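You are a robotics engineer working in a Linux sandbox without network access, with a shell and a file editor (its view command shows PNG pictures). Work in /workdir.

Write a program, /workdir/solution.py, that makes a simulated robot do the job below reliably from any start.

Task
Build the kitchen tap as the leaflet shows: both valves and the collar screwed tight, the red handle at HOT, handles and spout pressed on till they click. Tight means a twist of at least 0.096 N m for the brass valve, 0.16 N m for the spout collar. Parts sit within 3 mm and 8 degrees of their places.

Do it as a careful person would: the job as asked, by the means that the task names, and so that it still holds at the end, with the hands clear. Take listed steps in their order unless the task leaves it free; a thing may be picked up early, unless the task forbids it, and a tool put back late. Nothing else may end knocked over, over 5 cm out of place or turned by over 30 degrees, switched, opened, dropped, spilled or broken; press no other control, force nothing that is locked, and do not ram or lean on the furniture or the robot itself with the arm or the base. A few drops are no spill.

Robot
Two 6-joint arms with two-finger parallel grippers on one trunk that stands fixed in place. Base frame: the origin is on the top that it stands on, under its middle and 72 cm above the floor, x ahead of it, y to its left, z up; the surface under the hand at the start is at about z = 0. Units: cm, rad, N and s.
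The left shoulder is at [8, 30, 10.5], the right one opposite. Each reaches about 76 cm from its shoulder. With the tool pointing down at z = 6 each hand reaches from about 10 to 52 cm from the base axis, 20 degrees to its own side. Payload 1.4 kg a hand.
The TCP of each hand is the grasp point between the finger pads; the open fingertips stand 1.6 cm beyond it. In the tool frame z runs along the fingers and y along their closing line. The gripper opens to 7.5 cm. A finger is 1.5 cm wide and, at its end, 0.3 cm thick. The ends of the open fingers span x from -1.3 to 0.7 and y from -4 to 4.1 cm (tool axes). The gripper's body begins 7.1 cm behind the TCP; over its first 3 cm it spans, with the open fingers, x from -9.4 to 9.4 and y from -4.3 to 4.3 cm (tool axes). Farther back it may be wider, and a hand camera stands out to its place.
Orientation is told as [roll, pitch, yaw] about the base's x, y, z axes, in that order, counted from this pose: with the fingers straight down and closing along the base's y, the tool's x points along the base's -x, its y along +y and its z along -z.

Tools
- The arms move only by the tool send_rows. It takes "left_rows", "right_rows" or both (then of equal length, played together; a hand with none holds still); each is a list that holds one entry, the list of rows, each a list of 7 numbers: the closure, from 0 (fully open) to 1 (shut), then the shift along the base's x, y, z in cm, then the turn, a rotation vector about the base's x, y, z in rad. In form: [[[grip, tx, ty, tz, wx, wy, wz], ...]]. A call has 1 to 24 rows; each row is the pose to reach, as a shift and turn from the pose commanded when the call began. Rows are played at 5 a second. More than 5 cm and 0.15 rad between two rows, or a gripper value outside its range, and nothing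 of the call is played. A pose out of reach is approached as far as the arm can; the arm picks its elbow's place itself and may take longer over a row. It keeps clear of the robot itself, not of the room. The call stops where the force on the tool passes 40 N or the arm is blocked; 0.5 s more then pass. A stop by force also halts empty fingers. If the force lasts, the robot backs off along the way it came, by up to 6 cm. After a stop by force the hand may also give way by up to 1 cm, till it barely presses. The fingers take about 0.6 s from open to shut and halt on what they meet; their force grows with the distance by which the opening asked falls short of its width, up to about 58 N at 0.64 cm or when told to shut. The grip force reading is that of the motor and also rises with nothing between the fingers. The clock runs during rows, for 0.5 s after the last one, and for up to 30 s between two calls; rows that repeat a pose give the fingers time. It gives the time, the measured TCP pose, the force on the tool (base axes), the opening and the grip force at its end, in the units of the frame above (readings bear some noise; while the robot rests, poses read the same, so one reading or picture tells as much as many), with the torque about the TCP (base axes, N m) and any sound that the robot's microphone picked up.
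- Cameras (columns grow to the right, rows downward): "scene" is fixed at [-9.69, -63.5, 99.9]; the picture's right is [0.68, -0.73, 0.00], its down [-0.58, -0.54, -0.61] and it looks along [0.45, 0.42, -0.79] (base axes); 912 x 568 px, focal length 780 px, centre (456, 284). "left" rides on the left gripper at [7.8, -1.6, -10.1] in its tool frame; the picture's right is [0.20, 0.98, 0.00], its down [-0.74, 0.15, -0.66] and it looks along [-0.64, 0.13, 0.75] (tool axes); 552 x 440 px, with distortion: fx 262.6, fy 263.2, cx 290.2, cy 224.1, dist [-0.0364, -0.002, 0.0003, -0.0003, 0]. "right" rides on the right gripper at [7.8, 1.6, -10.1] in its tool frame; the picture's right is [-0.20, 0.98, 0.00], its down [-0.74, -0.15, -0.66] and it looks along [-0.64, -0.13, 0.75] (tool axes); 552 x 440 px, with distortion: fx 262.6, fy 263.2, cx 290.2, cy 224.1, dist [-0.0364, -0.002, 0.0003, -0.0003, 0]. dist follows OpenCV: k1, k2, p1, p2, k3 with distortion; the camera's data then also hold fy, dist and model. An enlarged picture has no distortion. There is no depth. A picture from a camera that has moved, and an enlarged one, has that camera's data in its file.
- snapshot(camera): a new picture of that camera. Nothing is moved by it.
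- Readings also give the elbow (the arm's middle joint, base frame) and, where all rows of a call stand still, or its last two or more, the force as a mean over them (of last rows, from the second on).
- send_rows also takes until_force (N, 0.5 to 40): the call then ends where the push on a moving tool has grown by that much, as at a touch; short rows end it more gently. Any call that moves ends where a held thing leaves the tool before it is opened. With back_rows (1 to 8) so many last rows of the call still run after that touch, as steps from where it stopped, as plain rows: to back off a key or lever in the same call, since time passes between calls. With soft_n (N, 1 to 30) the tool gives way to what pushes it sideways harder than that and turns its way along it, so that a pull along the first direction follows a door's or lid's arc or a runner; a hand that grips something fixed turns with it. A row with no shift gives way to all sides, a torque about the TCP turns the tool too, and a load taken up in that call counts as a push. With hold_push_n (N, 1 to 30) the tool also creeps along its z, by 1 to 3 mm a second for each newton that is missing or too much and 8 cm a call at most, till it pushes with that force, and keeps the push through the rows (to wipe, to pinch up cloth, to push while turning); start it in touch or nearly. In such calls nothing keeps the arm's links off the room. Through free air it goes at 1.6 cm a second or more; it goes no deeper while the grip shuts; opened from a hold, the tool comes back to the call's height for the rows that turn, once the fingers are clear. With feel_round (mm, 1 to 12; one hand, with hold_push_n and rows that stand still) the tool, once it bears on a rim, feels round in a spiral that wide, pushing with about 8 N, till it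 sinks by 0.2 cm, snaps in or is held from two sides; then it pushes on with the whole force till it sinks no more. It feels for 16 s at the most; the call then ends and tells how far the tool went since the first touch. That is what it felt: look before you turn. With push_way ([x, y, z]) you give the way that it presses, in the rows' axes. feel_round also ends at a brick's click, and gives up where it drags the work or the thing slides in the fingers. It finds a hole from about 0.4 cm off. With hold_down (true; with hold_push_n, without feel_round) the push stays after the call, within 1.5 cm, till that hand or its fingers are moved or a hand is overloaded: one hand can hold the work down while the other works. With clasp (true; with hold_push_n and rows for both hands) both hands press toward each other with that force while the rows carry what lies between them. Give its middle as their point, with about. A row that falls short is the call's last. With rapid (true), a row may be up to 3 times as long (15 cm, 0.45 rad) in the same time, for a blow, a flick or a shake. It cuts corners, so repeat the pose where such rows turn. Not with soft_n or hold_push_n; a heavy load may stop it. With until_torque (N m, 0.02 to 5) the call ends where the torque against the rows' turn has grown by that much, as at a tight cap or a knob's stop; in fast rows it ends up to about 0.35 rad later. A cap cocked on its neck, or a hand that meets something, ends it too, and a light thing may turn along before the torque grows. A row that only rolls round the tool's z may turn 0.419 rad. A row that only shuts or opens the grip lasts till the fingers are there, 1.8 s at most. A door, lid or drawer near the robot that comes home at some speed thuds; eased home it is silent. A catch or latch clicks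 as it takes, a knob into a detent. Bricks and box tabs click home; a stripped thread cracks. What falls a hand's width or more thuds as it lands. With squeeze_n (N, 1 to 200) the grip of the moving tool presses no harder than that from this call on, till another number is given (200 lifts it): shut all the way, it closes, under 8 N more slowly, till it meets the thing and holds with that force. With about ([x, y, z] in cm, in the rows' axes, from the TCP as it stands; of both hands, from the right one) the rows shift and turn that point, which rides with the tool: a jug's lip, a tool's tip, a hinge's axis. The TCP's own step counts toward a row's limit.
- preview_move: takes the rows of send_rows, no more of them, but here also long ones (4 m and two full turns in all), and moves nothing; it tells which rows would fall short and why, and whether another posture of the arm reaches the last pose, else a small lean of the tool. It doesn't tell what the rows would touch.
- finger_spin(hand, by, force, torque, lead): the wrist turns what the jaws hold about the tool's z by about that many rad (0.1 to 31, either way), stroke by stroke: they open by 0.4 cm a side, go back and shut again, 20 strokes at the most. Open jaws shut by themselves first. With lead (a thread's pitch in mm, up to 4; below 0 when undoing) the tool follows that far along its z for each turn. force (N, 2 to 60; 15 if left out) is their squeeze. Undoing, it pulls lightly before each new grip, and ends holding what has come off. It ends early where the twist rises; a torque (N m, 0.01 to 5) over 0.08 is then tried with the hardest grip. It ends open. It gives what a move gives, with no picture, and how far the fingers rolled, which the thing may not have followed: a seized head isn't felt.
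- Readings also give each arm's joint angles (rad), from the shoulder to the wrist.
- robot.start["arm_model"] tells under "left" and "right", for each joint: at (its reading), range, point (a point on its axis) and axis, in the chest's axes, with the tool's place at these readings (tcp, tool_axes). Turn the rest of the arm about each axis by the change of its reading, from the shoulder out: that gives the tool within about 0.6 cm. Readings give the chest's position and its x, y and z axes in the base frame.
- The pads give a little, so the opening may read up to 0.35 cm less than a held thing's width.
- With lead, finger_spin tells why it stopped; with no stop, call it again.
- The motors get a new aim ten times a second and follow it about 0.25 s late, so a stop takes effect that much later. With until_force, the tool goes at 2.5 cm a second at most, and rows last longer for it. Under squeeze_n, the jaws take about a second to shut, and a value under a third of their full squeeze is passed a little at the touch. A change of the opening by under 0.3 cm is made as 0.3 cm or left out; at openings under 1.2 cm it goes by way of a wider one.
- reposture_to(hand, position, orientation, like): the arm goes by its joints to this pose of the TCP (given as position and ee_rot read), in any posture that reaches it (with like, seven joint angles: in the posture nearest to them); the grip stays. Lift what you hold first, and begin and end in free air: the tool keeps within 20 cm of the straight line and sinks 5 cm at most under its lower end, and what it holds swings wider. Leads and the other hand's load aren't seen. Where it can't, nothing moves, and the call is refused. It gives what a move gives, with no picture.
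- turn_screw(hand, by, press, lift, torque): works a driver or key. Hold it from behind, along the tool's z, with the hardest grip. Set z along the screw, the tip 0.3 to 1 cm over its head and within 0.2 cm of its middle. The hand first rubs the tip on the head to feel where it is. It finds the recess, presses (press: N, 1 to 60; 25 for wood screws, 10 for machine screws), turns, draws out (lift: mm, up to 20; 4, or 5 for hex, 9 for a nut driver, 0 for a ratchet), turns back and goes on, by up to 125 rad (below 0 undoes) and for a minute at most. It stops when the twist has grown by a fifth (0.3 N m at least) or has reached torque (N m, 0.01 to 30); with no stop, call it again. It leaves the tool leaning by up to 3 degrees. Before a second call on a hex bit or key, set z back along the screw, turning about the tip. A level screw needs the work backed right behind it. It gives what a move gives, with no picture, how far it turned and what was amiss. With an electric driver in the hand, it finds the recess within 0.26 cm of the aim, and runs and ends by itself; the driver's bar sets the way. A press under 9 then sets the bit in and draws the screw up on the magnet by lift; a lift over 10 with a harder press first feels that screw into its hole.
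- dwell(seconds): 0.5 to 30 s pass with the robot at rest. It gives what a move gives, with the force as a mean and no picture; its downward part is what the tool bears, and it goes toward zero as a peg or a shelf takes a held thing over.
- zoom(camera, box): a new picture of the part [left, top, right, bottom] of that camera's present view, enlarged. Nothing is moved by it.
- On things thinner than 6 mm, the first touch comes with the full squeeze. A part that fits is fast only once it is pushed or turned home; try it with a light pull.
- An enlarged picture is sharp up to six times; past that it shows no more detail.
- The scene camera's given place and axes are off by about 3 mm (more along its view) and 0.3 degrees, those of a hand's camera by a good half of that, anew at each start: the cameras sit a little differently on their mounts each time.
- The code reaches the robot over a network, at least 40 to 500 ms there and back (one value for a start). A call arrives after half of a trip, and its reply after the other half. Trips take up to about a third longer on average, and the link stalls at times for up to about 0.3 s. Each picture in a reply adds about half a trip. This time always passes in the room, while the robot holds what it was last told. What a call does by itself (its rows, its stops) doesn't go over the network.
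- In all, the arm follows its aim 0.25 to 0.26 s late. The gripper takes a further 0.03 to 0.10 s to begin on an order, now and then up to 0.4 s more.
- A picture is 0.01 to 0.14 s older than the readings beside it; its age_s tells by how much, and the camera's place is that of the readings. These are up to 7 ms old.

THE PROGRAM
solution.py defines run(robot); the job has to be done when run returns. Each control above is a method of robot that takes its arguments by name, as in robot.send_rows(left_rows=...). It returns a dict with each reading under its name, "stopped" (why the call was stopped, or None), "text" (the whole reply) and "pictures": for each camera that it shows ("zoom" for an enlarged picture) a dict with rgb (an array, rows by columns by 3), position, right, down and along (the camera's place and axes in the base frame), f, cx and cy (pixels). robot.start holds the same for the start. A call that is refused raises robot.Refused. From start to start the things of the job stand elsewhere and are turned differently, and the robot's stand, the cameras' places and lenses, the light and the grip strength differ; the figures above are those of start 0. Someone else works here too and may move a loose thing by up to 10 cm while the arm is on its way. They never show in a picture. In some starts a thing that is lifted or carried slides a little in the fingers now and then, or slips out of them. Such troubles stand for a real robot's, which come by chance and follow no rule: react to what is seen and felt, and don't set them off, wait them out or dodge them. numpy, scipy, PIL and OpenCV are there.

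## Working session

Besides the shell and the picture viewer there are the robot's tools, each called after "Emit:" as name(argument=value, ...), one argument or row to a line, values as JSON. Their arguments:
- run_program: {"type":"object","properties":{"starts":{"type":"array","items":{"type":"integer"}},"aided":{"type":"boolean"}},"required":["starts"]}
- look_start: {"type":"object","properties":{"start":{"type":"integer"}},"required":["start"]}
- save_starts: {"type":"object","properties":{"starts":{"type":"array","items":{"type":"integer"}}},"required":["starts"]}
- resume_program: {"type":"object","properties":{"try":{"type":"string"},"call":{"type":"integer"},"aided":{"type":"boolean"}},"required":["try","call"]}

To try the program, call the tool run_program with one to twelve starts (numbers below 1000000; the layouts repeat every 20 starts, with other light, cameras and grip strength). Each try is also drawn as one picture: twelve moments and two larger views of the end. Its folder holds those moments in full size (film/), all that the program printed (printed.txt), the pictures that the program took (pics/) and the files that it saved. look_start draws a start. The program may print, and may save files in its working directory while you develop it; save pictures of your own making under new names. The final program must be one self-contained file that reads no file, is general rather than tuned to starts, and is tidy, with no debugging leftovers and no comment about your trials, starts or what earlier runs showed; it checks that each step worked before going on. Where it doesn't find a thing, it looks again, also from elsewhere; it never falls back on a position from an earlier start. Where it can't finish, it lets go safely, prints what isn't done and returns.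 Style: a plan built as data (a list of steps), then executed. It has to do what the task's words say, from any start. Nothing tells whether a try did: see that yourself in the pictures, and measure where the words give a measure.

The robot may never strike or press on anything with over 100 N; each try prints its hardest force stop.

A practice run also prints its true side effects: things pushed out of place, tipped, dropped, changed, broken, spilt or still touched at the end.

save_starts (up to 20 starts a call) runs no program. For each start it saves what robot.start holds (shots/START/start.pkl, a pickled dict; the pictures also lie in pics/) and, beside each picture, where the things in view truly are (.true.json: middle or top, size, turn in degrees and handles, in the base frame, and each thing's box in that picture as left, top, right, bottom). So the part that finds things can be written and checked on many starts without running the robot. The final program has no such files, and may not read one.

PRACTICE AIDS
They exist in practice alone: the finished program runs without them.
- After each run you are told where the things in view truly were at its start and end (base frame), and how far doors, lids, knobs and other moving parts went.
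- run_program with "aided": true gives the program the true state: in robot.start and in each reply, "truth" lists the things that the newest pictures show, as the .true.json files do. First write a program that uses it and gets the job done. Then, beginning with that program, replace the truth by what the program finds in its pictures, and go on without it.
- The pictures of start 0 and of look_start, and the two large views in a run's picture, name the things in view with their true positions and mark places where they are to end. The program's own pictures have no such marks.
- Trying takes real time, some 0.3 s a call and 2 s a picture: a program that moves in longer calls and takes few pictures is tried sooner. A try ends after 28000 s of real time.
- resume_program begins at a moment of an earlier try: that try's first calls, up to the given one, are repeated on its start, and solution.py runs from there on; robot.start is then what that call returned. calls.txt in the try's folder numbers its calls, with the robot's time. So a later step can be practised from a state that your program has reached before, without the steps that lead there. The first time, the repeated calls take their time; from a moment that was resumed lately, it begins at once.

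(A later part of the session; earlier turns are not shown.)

View /workdir/tmp/a.png

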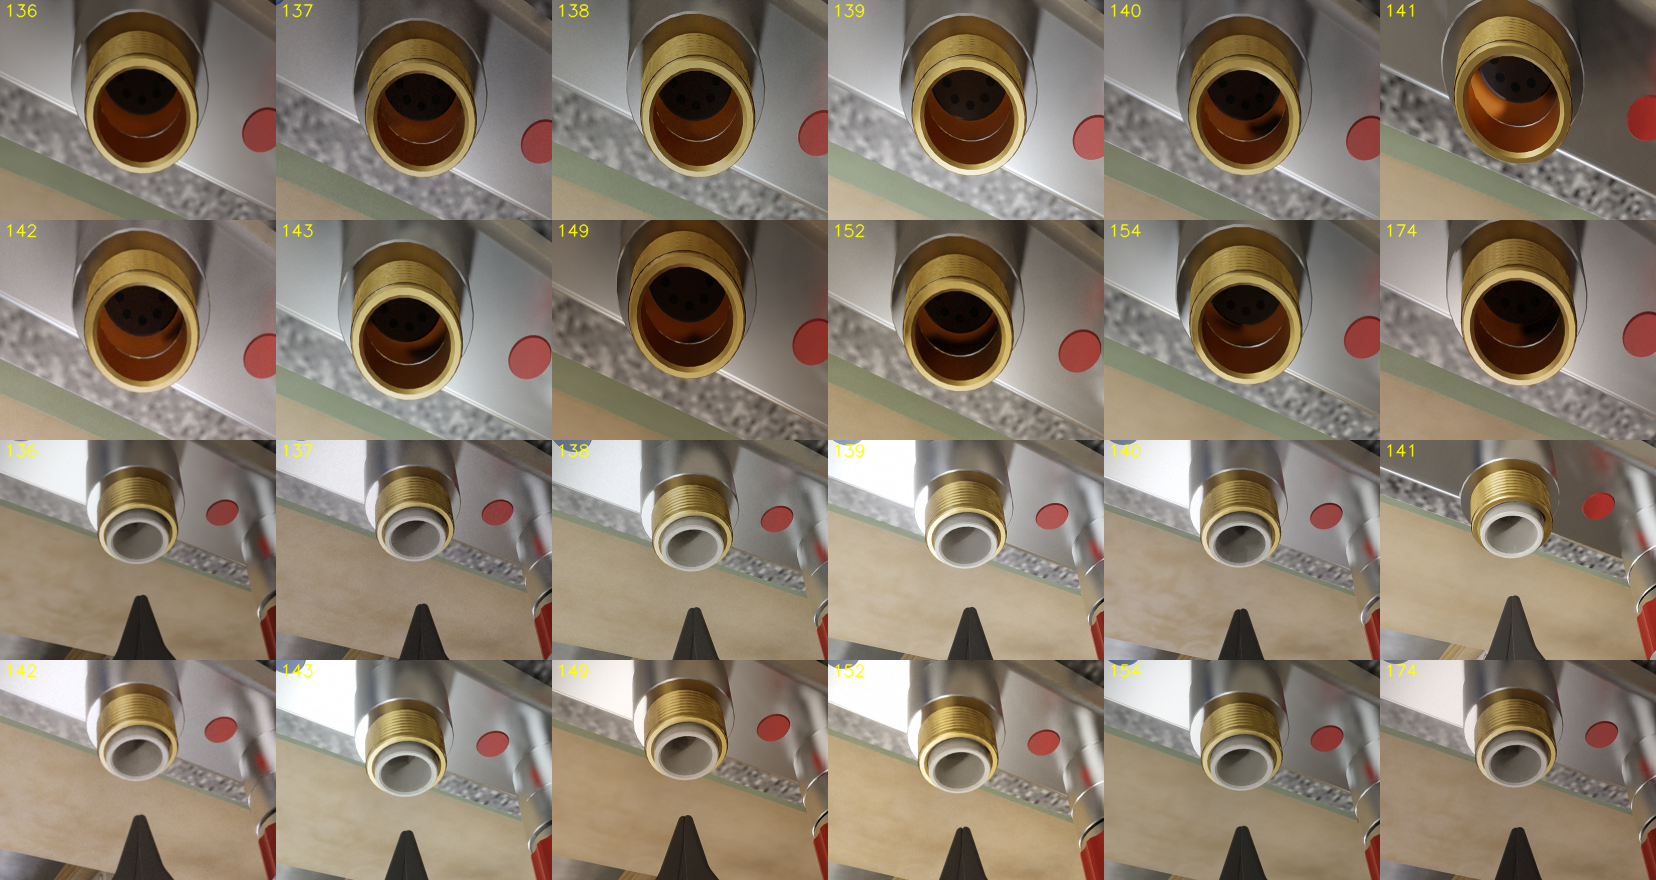

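View /workdir/runs/036_start141/film/11_2535s.png

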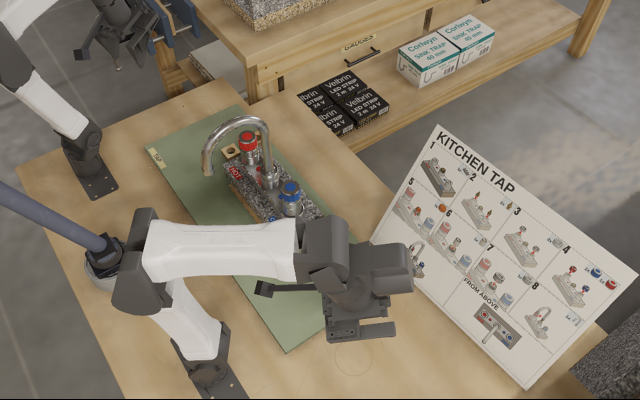

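```bash
cd /workdir; cmp solution.py runs/036_start136/solution.py && echo "same file as the last run"; python3 -m py_compile solution.py && echo compiles; grep -n "open(\|pickle\|truth\|DBG\|RESUME\|imread\|time.sleep" solution.py; grep -n "^import\|^from" solution.py; grep -h "tightened" runs/036*/printed.txt | awk '{k=$1; v=$(NF-2); if(!(k in lo)||v<lo[k])lo[k]=v; if(v>hi[k])hi[k]=v} END{for(k in lo)print k,lo[k],hi[k]}'
```

```text
same file as the last run
compiles
7:from collections import Counter
8:from dataclasses import dataclass
9:from itertools import product
11:import cv2
12:import numpy as np
13:from numpy.linalg import inv, norm
14:from scipy.spatial.transform import Rotation
valve 0.39 0.65
collar 0.47 0.78
```

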